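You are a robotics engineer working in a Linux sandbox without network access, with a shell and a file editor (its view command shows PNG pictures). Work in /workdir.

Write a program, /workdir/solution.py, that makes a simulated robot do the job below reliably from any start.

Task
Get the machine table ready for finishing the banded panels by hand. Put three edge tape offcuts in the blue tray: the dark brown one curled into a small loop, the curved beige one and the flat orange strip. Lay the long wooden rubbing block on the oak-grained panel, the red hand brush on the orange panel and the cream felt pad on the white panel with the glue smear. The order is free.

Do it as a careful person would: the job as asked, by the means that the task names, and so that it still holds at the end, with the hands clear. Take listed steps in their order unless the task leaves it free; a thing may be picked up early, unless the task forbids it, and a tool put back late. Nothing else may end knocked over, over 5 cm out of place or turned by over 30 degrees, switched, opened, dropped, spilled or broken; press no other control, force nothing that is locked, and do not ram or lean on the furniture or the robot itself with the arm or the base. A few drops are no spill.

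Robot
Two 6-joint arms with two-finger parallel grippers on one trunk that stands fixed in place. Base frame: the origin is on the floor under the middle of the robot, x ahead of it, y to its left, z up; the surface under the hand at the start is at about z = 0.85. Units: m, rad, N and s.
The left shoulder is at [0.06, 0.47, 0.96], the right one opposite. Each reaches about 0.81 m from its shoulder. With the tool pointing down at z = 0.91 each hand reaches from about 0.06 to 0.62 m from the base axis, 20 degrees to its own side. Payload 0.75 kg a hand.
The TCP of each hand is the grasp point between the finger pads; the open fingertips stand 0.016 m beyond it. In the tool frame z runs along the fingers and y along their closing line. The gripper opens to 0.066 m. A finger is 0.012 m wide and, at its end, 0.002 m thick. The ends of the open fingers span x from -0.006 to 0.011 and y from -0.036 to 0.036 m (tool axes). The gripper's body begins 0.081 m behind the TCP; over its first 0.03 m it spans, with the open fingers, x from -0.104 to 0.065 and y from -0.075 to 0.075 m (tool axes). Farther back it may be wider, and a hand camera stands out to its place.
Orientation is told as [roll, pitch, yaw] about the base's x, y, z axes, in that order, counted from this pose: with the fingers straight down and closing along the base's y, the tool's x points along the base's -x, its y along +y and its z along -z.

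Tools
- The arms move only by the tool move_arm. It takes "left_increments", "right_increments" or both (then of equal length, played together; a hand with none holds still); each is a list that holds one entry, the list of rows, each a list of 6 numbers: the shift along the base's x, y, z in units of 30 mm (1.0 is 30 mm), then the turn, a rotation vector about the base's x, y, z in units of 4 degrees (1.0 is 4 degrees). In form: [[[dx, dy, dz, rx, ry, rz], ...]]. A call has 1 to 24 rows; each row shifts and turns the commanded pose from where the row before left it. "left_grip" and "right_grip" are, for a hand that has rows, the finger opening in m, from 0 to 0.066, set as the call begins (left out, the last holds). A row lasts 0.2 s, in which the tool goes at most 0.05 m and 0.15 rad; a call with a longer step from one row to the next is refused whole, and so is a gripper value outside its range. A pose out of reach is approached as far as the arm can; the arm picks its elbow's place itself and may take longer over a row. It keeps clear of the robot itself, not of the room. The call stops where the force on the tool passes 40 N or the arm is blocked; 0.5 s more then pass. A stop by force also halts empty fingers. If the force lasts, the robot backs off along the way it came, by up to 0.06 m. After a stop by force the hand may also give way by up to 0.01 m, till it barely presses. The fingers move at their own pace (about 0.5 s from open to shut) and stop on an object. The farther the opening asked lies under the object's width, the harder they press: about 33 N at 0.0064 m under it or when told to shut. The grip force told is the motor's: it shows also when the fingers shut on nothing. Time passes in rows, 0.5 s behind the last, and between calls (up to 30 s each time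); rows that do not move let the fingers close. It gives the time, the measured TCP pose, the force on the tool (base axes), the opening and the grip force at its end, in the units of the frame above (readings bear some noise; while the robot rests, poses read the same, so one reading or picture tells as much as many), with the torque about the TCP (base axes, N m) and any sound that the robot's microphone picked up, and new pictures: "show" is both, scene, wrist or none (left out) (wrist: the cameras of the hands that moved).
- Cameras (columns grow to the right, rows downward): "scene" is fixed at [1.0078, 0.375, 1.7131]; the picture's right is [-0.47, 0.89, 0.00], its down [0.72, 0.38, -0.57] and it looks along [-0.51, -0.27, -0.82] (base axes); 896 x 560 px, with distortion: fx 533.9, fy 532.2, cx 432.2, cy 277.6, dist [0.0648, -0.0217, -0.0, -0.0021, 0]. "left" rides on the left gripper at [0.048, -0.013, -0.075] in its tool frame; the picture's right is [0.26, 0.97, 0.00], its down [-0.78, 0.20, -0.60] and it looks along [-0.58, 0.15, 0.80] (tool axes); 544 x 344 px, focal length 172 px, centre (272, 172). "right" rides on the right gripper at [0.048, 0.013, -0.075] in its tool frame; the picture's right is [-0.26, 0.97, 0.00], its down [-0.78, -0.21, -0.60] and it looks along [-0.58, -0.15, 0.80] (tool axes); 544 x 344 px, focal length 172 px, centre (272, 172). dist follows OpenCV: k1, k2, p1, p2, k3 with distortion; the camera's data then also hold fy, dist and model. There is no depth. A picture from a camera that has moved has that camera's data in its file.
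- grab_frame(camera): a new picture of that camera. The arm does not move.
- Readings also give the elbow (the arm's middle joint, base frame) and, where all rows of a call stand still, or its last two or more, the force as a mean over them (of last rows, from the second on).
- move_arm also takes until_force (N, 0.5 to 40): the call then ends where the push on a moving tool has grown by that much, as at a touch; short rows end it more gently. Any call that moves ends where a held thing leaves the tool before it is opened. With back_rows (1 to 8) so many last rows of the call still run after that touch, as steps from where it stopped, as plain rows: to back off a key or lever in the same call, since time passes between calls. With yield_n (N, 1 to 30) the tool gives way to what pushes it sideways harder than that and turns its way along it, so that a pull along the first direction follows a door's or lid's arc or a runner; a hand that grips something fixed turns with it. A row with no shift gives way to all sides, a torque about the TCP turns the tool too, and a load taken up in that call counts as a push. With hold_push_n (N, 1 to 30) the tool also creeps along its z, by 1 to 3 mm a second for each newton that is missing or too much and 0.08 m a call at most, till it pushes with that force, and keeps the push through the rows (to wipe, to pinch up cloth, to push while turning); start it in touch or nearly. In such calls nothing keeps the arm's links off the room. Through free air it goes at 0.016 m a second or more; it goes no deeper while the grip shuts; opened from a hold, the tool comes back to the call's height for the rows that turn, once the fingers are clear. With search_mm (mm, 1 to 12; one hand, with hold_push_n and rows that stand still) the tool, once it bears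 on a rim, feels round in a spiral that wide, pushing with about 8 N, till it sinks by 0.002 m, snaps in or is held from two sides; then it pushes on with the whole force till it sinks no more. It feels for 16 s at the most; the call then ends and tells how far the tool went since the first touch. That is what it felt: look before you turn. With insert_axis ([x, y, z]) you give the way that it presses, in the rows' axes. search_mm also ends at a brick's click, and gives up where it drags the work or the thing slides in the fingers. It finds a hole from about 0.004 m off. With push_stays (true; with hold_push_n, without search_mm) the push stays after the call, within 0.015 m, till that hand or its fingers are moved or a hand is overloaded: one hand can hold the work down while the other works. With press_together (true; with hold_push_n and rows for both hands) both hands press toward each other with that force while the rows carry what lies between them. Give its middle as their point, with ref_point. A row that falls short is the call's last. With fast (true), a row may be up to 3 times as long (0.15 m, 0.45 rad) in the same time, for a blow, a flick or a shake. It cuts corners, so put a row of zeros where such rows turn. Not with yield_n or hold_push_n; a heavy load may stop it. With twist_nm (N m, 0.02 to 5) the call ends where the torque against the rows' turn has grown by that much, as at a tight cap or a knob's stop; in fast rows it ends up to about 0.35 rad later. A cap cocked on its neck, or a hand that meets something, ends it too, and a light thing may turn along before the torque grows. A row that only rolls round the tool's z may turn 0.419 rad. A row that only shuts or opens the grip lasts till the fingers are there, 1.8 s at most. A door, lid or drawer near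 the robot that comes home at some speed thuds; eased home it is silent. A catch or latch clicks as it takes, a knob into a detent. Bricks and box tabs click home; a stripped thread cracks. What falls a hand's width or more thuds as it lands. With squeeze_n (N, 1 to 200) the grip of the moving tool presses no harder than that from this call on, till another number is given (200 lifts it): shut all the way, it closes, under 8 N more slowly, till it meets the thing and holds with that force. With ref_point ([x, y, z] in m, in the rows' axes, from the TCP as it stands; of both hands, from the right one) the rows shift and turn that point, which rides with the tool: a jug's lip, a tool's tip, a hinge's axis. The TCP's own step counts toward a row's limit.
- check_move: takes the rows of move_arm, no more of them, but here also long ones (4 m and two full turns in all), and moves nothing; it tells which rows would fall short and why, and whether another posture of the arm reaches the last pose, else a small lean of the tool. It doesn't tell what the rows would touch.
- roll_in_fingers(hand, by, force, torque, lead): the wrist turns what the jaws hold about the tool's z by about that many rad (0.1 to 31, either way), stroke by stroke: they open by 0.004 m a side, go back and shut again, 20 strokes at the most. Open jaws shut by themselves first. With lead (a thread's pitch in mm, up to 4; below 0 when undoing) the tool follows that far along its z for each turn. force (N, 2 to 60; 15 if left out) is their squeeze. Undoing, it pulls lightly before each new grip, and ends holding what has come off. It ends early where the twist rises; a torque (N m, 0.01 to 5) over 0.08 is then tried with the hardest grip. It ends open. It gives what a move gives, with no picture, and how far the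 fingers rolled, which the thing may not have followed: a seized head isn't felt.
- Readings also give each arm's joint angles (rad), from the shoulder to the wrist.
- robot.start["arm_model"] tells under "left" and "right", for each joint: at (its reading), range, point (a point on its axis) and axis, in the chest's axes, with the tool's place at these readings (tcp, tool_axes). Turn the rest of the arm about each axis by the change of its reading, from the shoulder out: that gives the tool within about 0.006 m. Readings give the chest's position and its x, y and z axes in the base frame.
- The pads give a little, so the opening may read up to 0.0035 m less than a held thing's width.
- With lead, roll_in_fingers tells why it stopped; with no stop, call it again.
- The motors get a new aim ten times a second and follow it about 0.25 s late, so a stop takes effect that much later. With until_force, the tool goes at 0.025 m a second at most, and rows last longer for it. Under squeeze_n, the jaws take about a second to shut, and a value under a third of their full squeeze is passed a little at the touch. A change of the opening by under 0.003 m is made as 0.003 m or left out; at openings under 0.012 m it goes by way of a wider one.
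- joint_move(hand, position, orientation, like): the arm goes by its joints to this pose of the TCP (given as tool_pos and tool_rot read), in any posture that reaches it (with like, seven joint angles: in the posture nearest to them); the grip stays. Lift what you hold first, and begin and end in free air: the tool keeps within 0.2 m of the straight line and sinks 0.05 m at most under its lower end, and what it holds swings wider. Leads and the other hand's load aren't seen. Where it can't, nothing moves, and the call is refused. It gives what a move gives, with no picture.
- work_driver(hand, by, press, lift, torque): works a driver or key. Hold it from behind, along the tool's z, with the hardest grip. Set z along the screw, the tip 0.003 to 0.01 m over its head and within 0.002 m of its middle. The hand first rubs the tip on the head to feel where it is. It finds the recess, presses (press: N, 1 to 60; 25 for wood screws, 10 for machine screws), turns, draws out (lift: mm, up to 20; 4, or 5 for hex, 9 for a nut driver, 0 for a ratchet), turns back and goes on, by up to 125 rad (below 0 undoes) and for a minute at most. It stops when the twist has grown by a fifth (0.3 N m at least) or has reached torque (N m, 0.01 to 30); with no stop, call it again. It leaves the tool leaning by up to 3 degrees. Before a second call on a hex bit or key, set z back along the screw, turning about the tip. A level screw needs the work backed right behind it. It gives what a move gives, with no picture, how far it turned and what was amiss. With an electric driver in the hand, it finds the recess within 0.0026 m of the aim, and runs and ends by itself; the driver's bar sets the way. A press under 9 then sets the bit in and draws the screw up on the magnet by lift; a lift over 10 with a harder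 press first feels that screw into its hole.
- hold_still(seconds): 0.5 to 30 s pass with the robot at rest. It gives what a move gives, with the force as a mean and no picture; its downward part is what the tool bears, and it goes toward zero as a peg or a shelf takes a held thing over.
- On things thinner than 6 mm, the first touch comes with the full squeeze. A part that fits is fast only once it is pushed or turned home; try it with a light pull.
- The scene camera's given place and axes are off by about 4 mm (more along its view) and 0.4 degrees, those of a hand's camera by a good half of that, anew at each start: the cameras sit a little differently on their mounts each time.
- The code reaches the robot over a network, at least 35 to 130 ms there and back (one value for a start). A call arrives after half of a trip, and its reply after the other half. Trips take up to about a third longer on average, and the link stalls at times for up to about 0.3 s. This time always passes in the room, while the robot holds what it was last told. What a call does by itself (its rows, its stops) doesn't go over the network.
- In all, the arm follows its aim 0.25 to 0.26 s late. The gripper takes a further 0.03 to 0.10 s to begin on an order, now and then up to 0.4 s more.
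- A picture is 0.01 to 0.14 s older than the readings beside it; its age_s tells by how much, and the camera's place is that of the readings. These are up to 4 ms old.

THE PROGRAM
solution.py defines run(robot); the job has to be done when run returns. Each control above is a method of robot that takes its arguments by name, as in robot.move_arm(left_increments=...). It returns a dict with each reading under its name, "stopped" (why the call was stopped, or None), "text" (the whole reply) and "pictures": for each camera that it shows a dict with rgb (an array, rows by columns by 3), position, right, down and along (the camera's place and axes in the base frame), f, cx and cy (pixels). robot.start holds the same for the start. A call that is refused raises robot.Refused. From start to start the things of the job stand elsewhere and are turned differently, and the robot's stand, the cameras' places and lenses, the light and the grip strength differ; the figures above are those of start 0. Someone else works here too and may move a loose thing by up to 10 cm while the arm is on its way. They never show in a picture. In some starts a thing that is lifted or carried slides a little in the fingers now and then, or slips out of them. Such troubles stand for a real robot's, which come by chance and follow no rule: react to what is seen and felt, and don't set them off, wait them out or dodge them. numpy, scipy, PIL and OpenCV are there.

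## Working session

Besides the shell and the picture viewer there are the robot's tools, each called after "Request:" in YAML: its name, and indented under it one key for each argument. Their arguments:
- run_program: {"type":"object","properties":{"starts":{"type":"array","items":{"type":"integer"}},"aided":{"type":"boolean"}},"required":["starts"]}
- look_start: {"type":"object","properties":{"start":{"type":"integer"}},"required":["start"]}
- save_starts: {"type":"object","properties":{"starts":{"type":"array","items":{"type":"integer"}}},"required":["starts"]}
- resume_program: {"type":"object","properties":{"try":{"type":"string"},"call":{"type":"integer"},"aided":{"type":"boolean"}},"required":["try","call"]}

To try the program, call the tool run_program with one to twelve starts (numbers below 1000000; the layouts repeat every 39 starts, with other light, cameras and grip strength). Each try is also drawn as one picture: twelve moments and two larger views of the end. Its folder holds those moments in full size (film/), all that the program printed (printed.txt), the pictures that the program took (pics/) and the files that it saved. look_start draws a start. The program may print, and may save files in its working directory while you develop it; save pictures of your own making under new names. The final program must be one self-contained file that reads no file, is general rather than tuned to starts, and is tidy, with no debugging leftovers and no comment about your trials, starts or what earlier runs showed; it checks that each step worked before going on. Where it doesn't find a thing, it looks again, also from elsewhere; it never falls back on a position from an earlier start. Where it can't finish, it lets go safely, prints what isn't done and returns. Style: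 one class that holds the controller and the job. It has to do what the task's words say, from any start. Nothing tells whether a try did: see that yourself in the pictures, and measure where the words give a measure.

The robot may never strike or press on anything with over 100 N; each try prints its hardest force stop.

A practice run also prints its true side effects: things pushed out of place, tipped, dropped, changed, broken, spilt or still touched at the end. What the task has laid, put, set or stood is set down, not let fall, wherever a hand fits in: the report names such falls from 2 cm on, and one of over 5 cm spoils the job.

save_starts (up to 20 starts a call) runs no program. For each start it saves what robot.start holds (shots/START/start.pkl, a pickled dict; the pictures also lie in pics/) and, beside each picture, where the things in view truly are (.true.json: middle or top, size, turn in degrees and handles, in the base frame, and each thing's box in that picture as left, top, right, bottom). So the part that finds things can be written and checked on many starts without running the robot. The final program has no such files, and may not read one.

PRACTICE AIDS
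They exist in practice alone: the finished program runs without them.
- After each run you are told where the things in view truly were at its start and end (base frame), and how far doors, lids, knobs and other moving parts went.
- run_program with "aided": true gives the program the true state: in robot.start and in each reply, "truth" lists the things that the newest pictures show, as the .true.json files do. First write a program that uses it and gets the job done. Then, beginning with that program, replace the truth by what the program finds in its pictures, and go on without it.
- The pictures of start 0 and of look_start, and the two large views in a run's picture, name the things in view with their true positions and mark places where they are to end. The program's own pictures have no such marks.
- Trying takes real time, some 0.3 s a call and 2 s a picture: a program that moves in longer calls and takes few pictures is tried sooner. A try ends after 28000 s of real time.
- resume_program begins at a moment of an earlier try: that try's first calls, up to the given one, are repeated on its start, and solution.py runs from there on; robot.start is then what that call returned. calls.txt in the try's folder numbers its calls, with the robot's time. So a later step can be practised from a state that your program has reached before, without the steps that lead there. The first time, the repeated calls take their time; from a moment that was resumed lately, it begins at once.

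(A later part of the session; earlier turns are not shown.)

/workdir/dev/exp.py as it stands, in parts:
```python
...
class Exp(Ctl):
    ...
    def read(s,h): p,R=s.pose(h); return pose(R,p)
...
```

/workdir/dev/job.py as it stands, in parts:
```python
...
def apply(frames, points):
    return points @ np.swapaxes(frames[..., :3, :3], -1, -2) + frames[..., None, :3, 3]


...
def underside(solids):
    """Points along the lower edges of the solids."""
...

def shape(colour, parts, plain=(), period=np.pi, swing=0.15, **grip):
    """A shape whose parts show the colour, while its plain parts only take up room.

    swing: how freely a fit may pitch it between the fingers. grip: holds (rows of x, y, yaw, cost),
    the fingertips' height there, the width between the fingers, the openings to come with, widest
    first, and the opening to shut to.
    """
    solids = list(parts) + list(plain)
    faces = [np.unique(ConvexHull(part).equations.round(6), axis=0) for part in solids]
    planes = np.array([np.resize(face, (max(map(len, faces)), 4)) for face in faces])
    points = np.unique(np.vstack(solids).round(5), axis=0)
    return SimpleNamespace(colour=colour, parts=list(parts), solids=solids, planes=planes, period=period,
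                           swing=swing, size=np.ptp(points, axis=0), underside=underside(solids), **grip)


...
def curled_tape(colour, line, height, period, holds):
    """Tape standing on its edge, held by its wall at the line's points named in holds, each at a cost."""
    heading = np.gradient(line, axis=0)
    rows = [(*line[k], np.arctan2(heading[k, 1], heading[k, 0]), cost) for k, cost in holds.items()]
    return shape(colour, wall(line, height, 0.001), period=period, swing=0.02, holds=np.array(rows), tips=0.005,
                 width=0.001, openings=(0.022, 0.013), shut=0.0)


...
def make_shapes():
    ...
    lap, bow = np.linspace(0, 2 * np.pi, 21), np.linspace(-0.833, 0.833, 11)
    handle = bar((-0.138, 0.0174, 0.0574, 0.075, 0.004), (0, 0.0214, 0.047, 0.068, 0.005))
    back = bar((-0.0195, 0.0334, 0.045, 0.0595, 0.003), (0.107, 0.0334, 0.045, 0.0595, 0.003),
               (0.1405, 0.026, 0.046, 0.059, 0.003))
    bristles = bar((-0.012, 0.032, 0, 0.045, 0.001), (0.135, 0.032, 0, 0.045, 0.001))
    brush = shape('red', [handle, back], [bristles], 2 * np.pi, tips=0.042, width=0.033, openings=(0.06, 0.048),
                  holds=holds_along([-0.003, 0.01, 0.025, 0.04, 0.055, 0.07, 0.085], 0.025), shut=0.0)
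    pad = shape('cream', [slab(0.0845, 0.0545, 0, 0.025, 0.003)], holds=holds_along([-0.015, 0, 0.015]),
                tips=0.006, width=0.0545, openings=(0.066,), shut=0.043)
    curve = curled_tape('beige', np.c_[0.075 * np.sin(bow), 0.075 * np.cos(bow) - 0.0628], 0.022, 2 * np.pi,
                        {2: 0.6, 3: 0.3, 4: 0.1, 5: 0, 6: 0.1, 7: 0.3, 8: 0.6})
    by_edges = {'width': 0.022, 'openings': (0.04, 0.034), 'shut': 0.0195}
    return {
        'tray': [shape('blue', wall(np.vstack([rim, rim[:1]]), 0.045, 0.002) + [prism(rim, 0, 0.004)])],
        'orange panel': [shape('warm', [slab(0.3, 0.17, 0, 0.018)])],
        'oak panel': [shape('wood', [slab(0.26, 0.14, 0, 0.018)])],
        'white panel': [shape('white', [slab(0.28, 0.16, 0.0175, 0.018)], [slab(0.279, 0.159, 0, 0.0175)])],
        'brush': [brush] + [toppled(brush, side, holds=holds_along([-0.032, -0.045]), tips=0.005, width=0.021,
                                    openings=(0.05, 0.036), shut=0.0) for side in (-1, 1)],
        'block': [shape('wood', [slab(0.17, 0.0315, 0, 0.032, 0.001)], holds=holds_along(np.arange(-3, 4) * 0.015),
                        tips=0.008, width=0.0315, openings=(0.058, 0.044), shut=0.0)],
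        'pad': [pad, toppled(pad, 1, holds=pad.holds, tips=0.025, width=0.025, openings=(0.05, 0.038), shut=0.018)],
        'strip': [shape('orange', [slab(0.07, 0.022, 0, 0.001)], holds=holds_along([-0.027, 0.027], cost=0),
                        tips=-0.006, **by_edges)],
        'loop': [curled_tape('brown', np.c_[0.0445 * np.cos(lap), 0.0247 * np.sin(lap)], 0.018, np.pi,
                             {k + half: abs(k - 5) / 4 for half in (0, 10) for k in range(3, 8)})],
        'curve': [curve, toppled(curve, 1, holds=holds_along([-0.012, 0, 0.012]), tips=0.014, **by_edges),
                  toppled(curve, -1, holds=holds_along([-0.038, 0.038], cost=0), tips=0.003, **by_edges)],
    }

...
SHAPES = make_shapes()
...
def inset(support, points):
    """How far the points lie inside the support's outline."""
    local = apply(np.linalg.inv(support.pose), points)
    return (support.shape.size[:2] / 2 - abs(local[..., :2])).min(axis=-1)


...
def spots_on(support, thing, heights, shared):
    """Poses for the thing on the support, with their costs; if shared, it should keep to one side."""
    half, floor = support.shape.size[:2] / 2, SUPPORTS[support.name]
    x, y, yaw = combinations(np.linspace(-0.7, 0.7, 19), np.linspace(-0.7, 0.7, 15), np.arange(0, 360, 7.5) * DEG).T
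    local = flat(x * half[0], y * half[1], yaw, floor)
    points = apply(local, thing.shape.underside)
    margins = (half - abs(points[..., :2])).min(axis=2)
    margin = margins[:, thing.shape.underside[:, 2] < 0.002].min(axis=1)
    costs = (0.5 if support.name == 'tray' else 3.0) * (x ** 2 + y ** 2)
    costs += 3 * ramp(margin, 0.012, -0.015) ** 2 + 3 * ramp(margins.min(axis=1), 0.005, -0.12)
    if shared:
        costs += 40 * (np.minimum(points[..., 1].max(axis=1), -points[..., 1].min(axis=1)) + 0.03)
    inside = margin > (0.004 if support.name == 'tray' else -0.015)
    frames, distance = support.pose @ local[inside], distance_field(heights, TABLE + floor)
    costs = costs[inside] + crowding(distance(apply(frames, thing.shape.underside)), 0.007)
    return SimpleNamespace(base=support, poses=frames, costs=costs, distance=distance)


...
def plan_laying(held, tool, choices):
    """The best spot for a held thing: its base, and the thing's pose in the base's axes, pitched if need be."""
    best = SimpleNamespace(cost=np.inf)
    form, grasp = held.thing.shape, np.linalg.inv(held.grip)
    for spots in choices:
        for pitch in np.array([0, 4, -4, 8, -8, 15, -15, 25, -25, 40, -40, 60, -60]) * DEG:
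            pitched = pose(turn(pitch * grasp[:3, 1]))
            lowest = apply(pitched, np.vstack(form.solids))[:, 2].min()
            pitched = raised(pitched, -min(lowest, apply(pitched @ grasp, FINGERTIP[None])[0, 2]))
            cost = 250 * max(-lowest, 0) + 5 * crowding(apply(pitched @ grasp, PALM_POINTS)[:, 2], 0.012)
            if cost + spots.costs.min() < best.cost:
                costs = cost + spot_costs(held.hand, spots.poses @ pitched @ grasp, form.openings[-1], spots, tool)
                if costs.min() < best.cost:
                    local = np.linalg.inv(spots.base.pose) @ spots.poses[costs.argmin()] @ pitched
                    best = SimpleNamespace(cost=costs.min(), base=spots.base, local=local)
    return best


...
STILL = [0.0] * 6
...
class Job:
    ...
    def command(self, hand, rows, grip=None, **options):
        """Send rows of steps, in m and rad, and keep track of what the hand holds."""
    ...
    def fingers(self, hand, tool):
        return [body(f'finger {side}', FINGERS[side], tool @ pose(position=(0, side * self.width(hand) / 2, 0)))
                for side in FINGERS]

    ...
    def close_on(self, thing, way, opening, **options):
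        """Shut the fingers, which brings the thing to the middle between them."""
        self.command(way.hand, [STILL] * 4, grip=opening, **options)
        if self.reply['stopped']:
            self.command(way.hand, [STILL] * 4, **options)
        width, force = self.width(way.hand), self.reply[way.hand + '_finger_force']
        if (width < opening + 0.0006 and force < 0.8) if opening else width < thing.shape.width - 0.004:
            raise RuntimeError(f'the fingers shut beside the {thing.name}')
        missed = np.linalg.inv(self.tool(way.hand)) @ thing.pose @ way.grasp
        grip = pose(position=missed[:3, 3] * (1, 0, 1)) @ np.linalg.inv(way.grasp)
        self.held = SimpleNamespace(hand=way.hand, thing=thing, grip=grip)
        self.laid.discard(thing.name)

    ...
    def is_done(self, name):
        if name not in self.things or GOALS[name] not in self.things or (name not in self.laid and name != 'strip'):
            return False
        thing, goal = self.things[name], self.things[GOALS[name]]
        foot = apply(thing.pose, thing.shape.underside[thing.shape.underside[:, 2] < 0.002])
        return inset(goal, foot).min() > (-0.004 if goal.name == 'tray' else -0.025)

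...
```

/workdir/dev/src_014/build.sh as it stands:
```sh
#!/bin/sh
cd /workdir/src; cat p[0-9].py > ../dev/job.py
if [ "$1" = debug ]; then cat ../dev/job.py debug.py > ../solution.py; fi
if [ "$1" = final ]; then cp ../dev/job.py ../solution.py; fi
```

```bash
cd /workdir/src; python - <<'E'
def sub(f,a,b,n=1):
    s=open(f).read(); assert s.count(a)>=1,(f,a); open(f,'w').write(s.replace(a,b) if n==0 else s.replace(a,b,n))
def cut(f,a,b,new):
    s=open(f).read(); i=s.index(a); j=s.index(b,i); open(f,'w').write(s[:i]+new+s[j:])
f='p1.py'
cut(f,'def shape(','    solids = list(parts)','''def shape(colour, parts, plain=(), period=np.pi, swing=0.15, shut=0.0, squeeze=200, **grip):
    """A shape whose parts show the colour, while its plain parts only take up room.

    swing: how freely a fit may pitch it between the fingers. shut, squeeze: the opening to shut to and
    the most force. grip: holds (rows of x, y, yaw, cost), the fingertips' height there, the width
    between the fingers, and the openings to come with, widest first.
    """
''')
sub(f,'''    return SimpleNamespace(colour=colour, parts=list(parts), solids=solids, planes=planes, period=period,
                           swing=swing, size=np.ptp(points, axis=0), underside=underside(solids), **grip)''','''    lower = underside(solids)
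    return SimpleNamespace(colour=colour, parts=list(parts), solids=solids, planes=planes, period=period,
                           size=np.ptp(points, axis=0), underside=lower, foot=lower[lower[:, 2] < 0.002],
                           swing=swing, shut=shut, squeeze=squeeze, **grip)''')
sub(f,", shut=0.0)\n",")\n",0)
sub(f,"def shape(colour, parts, plain=(), period=np.pi, swing=0.15)","def shape(colour, parts, plain=(), period=np.pi, swing=0.15, shut=0.0)") if 'swing=0.15)' in open(f).read() else None
sub(f,", shut=0.0) for side",") for side"); sub(f,", shut=0.0)],",")],")
sub(f,"openings=(0.066,), shut=0.043)","openings=(0.066,), swing=0.02, squeeze=12)")
sub(f,"shut=0.018)","squeeze=12)")
sub('p4.py',"""            cost = 250 * max(-lowest, 0) + 5 *""","""            cost = 200 * apply(pitched, form.foot)[:, 2].max() + 5 *""")
sub('p4.py',"margin = margins[:, thing.shape.underside[:, 2] < 0.002].min(axis=1)","margin = (half - abs(apply(local, thing.shape.foot)[..., :2])).min(axis=(1, 2))")
f='p5.py'
sub(f,'''        self.command(way.hand, [STILL] * 4, grip=opening, **options)
        if self.reply['stopped']:
            self.command(way.hand, [STILL] * 4, **options)
''','''        self.command(way.hand, [STILL] * 4, grip=opening, squeeze_n=thing.shape.squeeze, **options)
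''')
sub(f,"width < thing.shape.width - 0.004:","width < 0.7 * thing.shape.width - 0.001:")
sub(f,'''        foot = apply(thing.pose, thing.shape.underside[thing.shape.underside[:, 2] < 0.002])
        return inset(goal, foot).min()''','''        return inset(goal, apply(thing.pose, thing.shape.foot)).min()''')
E
./build.sh debug; grep -n "shut" p1.py; cd ../dev; export OMP_NUM_THREADS=1 OPENBLAS_NUM_THREADS=1; python -c "
from job import *
for n,fs in SHAPES.items():
    for f in fs: print(n,len(f.foot),f.foot.min(0).round(3),f.foot.max(0).round(3),f.size.round(3),f.shut,f.squeeze)
" | grep -v panel; python u6.py 1 2 9 16 35
```

```text
139:def shape(colour, parts, plain=(), period=np.pi, swing=0.15, shut=0.0, squeeze=200, **grip):
142:    swing: how freely a fit may pitch it between the fingers. shut, squeeze: the opening to shut to and
153:                           swing=swing, shut=shut, squeeze=squeeze, **grip)
191:    by_edges = {'width': 0.022, 'openings': (0.04, 0.034), 'shut': 0.0195}
212:    """One finger, in the tool's axes with the gripper shut."""
tray 64 [-0.084 -0.059  0.   ] [0.084 0.059 0.   ] [0.169 0.119 0.045] 0.0 200
brush 26 [-0.012 -0.016  0.   ] [0.135 0.016 0.   ] [0.278 0.033 0.075] 0.0 200
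brush 52 [-0.02  -0.062  0.   ] [ 0.14  -0.002  0.001] [0.278 0.075 0.033] 0.0 200
brush 52 [-0.02   0.002  0.   ] [0.14  0.062 0.001] [0.278 0.075 0.033] 0.0 200
block 28 [-0.085 -0.016  0.   ] [0.085 0.016 0.   ] [0.17  0.032 0.032] 0.0 200
pad 24 [-0.042 -0.027  0.   ] [0.042 0.027 0.   ] [0.084 0.054 0.025] 0.0 12
pad 20 [-0.042 -0.013  0.   ] [0.042 0.013 0.   ] [0.084 0.025 0.054] 0.0 12
strip 14 [-0.035 -0.011  0.   ] [0.035 0.011 0.   ] [0.07  0.022 0.001] 0.0195 200
loop 28 [-0.045 -0.025  0.   ] [0.044 0.025 0.   ] [0.09  0.05  0.018] 0.0 200
curve 11 [-0.056 -0.013  0.   ] [0.055 0.013 0.   ] [0.112 0.025 0.022] 0.0 200
curve 12 [-0.056 -0.011  0.   ] [0.056 0.011 0.   ] [0.112 0.022 0.025] 0.0195 200
curve 15 [-0.025 -0.011  0.   ] [0.025 0.011 0.001] [0.112 0.022 0.025] 0.0195 200
 1 brush [0.39 0.37]  -26 panel [0.72 0.17]   35 d0.72 l 1.4+4.7 x-0.005 t35 ora [-82.  34.] -45 span 0.568
 2 brush [0.44 0.36] -105 panel [0.78 0.23]   65 d0.76 l 2.7+7.6 x0.089 t50 ora [-23. -42.] 90 span 0.579
 9 brush [0.51 0.23]  109 panel [0.75 0.13]   66 d0.77 l 0.4+13.4 x0.029 t-5 edg [140. 180.] -30 span 0.502
16 brush [0.49 0.28]  -75 panel [0.73 0.13]  -86 d0.75 l 2.3+7.4 x-0.004 t30 ora [-82. -51.] 60 span 0.588
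35 brush [0.36 0.28]  -11 panel [0.75 0.23]   93 d0.73 l 1.4+6.0 x-0.005 t35 ora [35. 51.] -120 span 0.576
```

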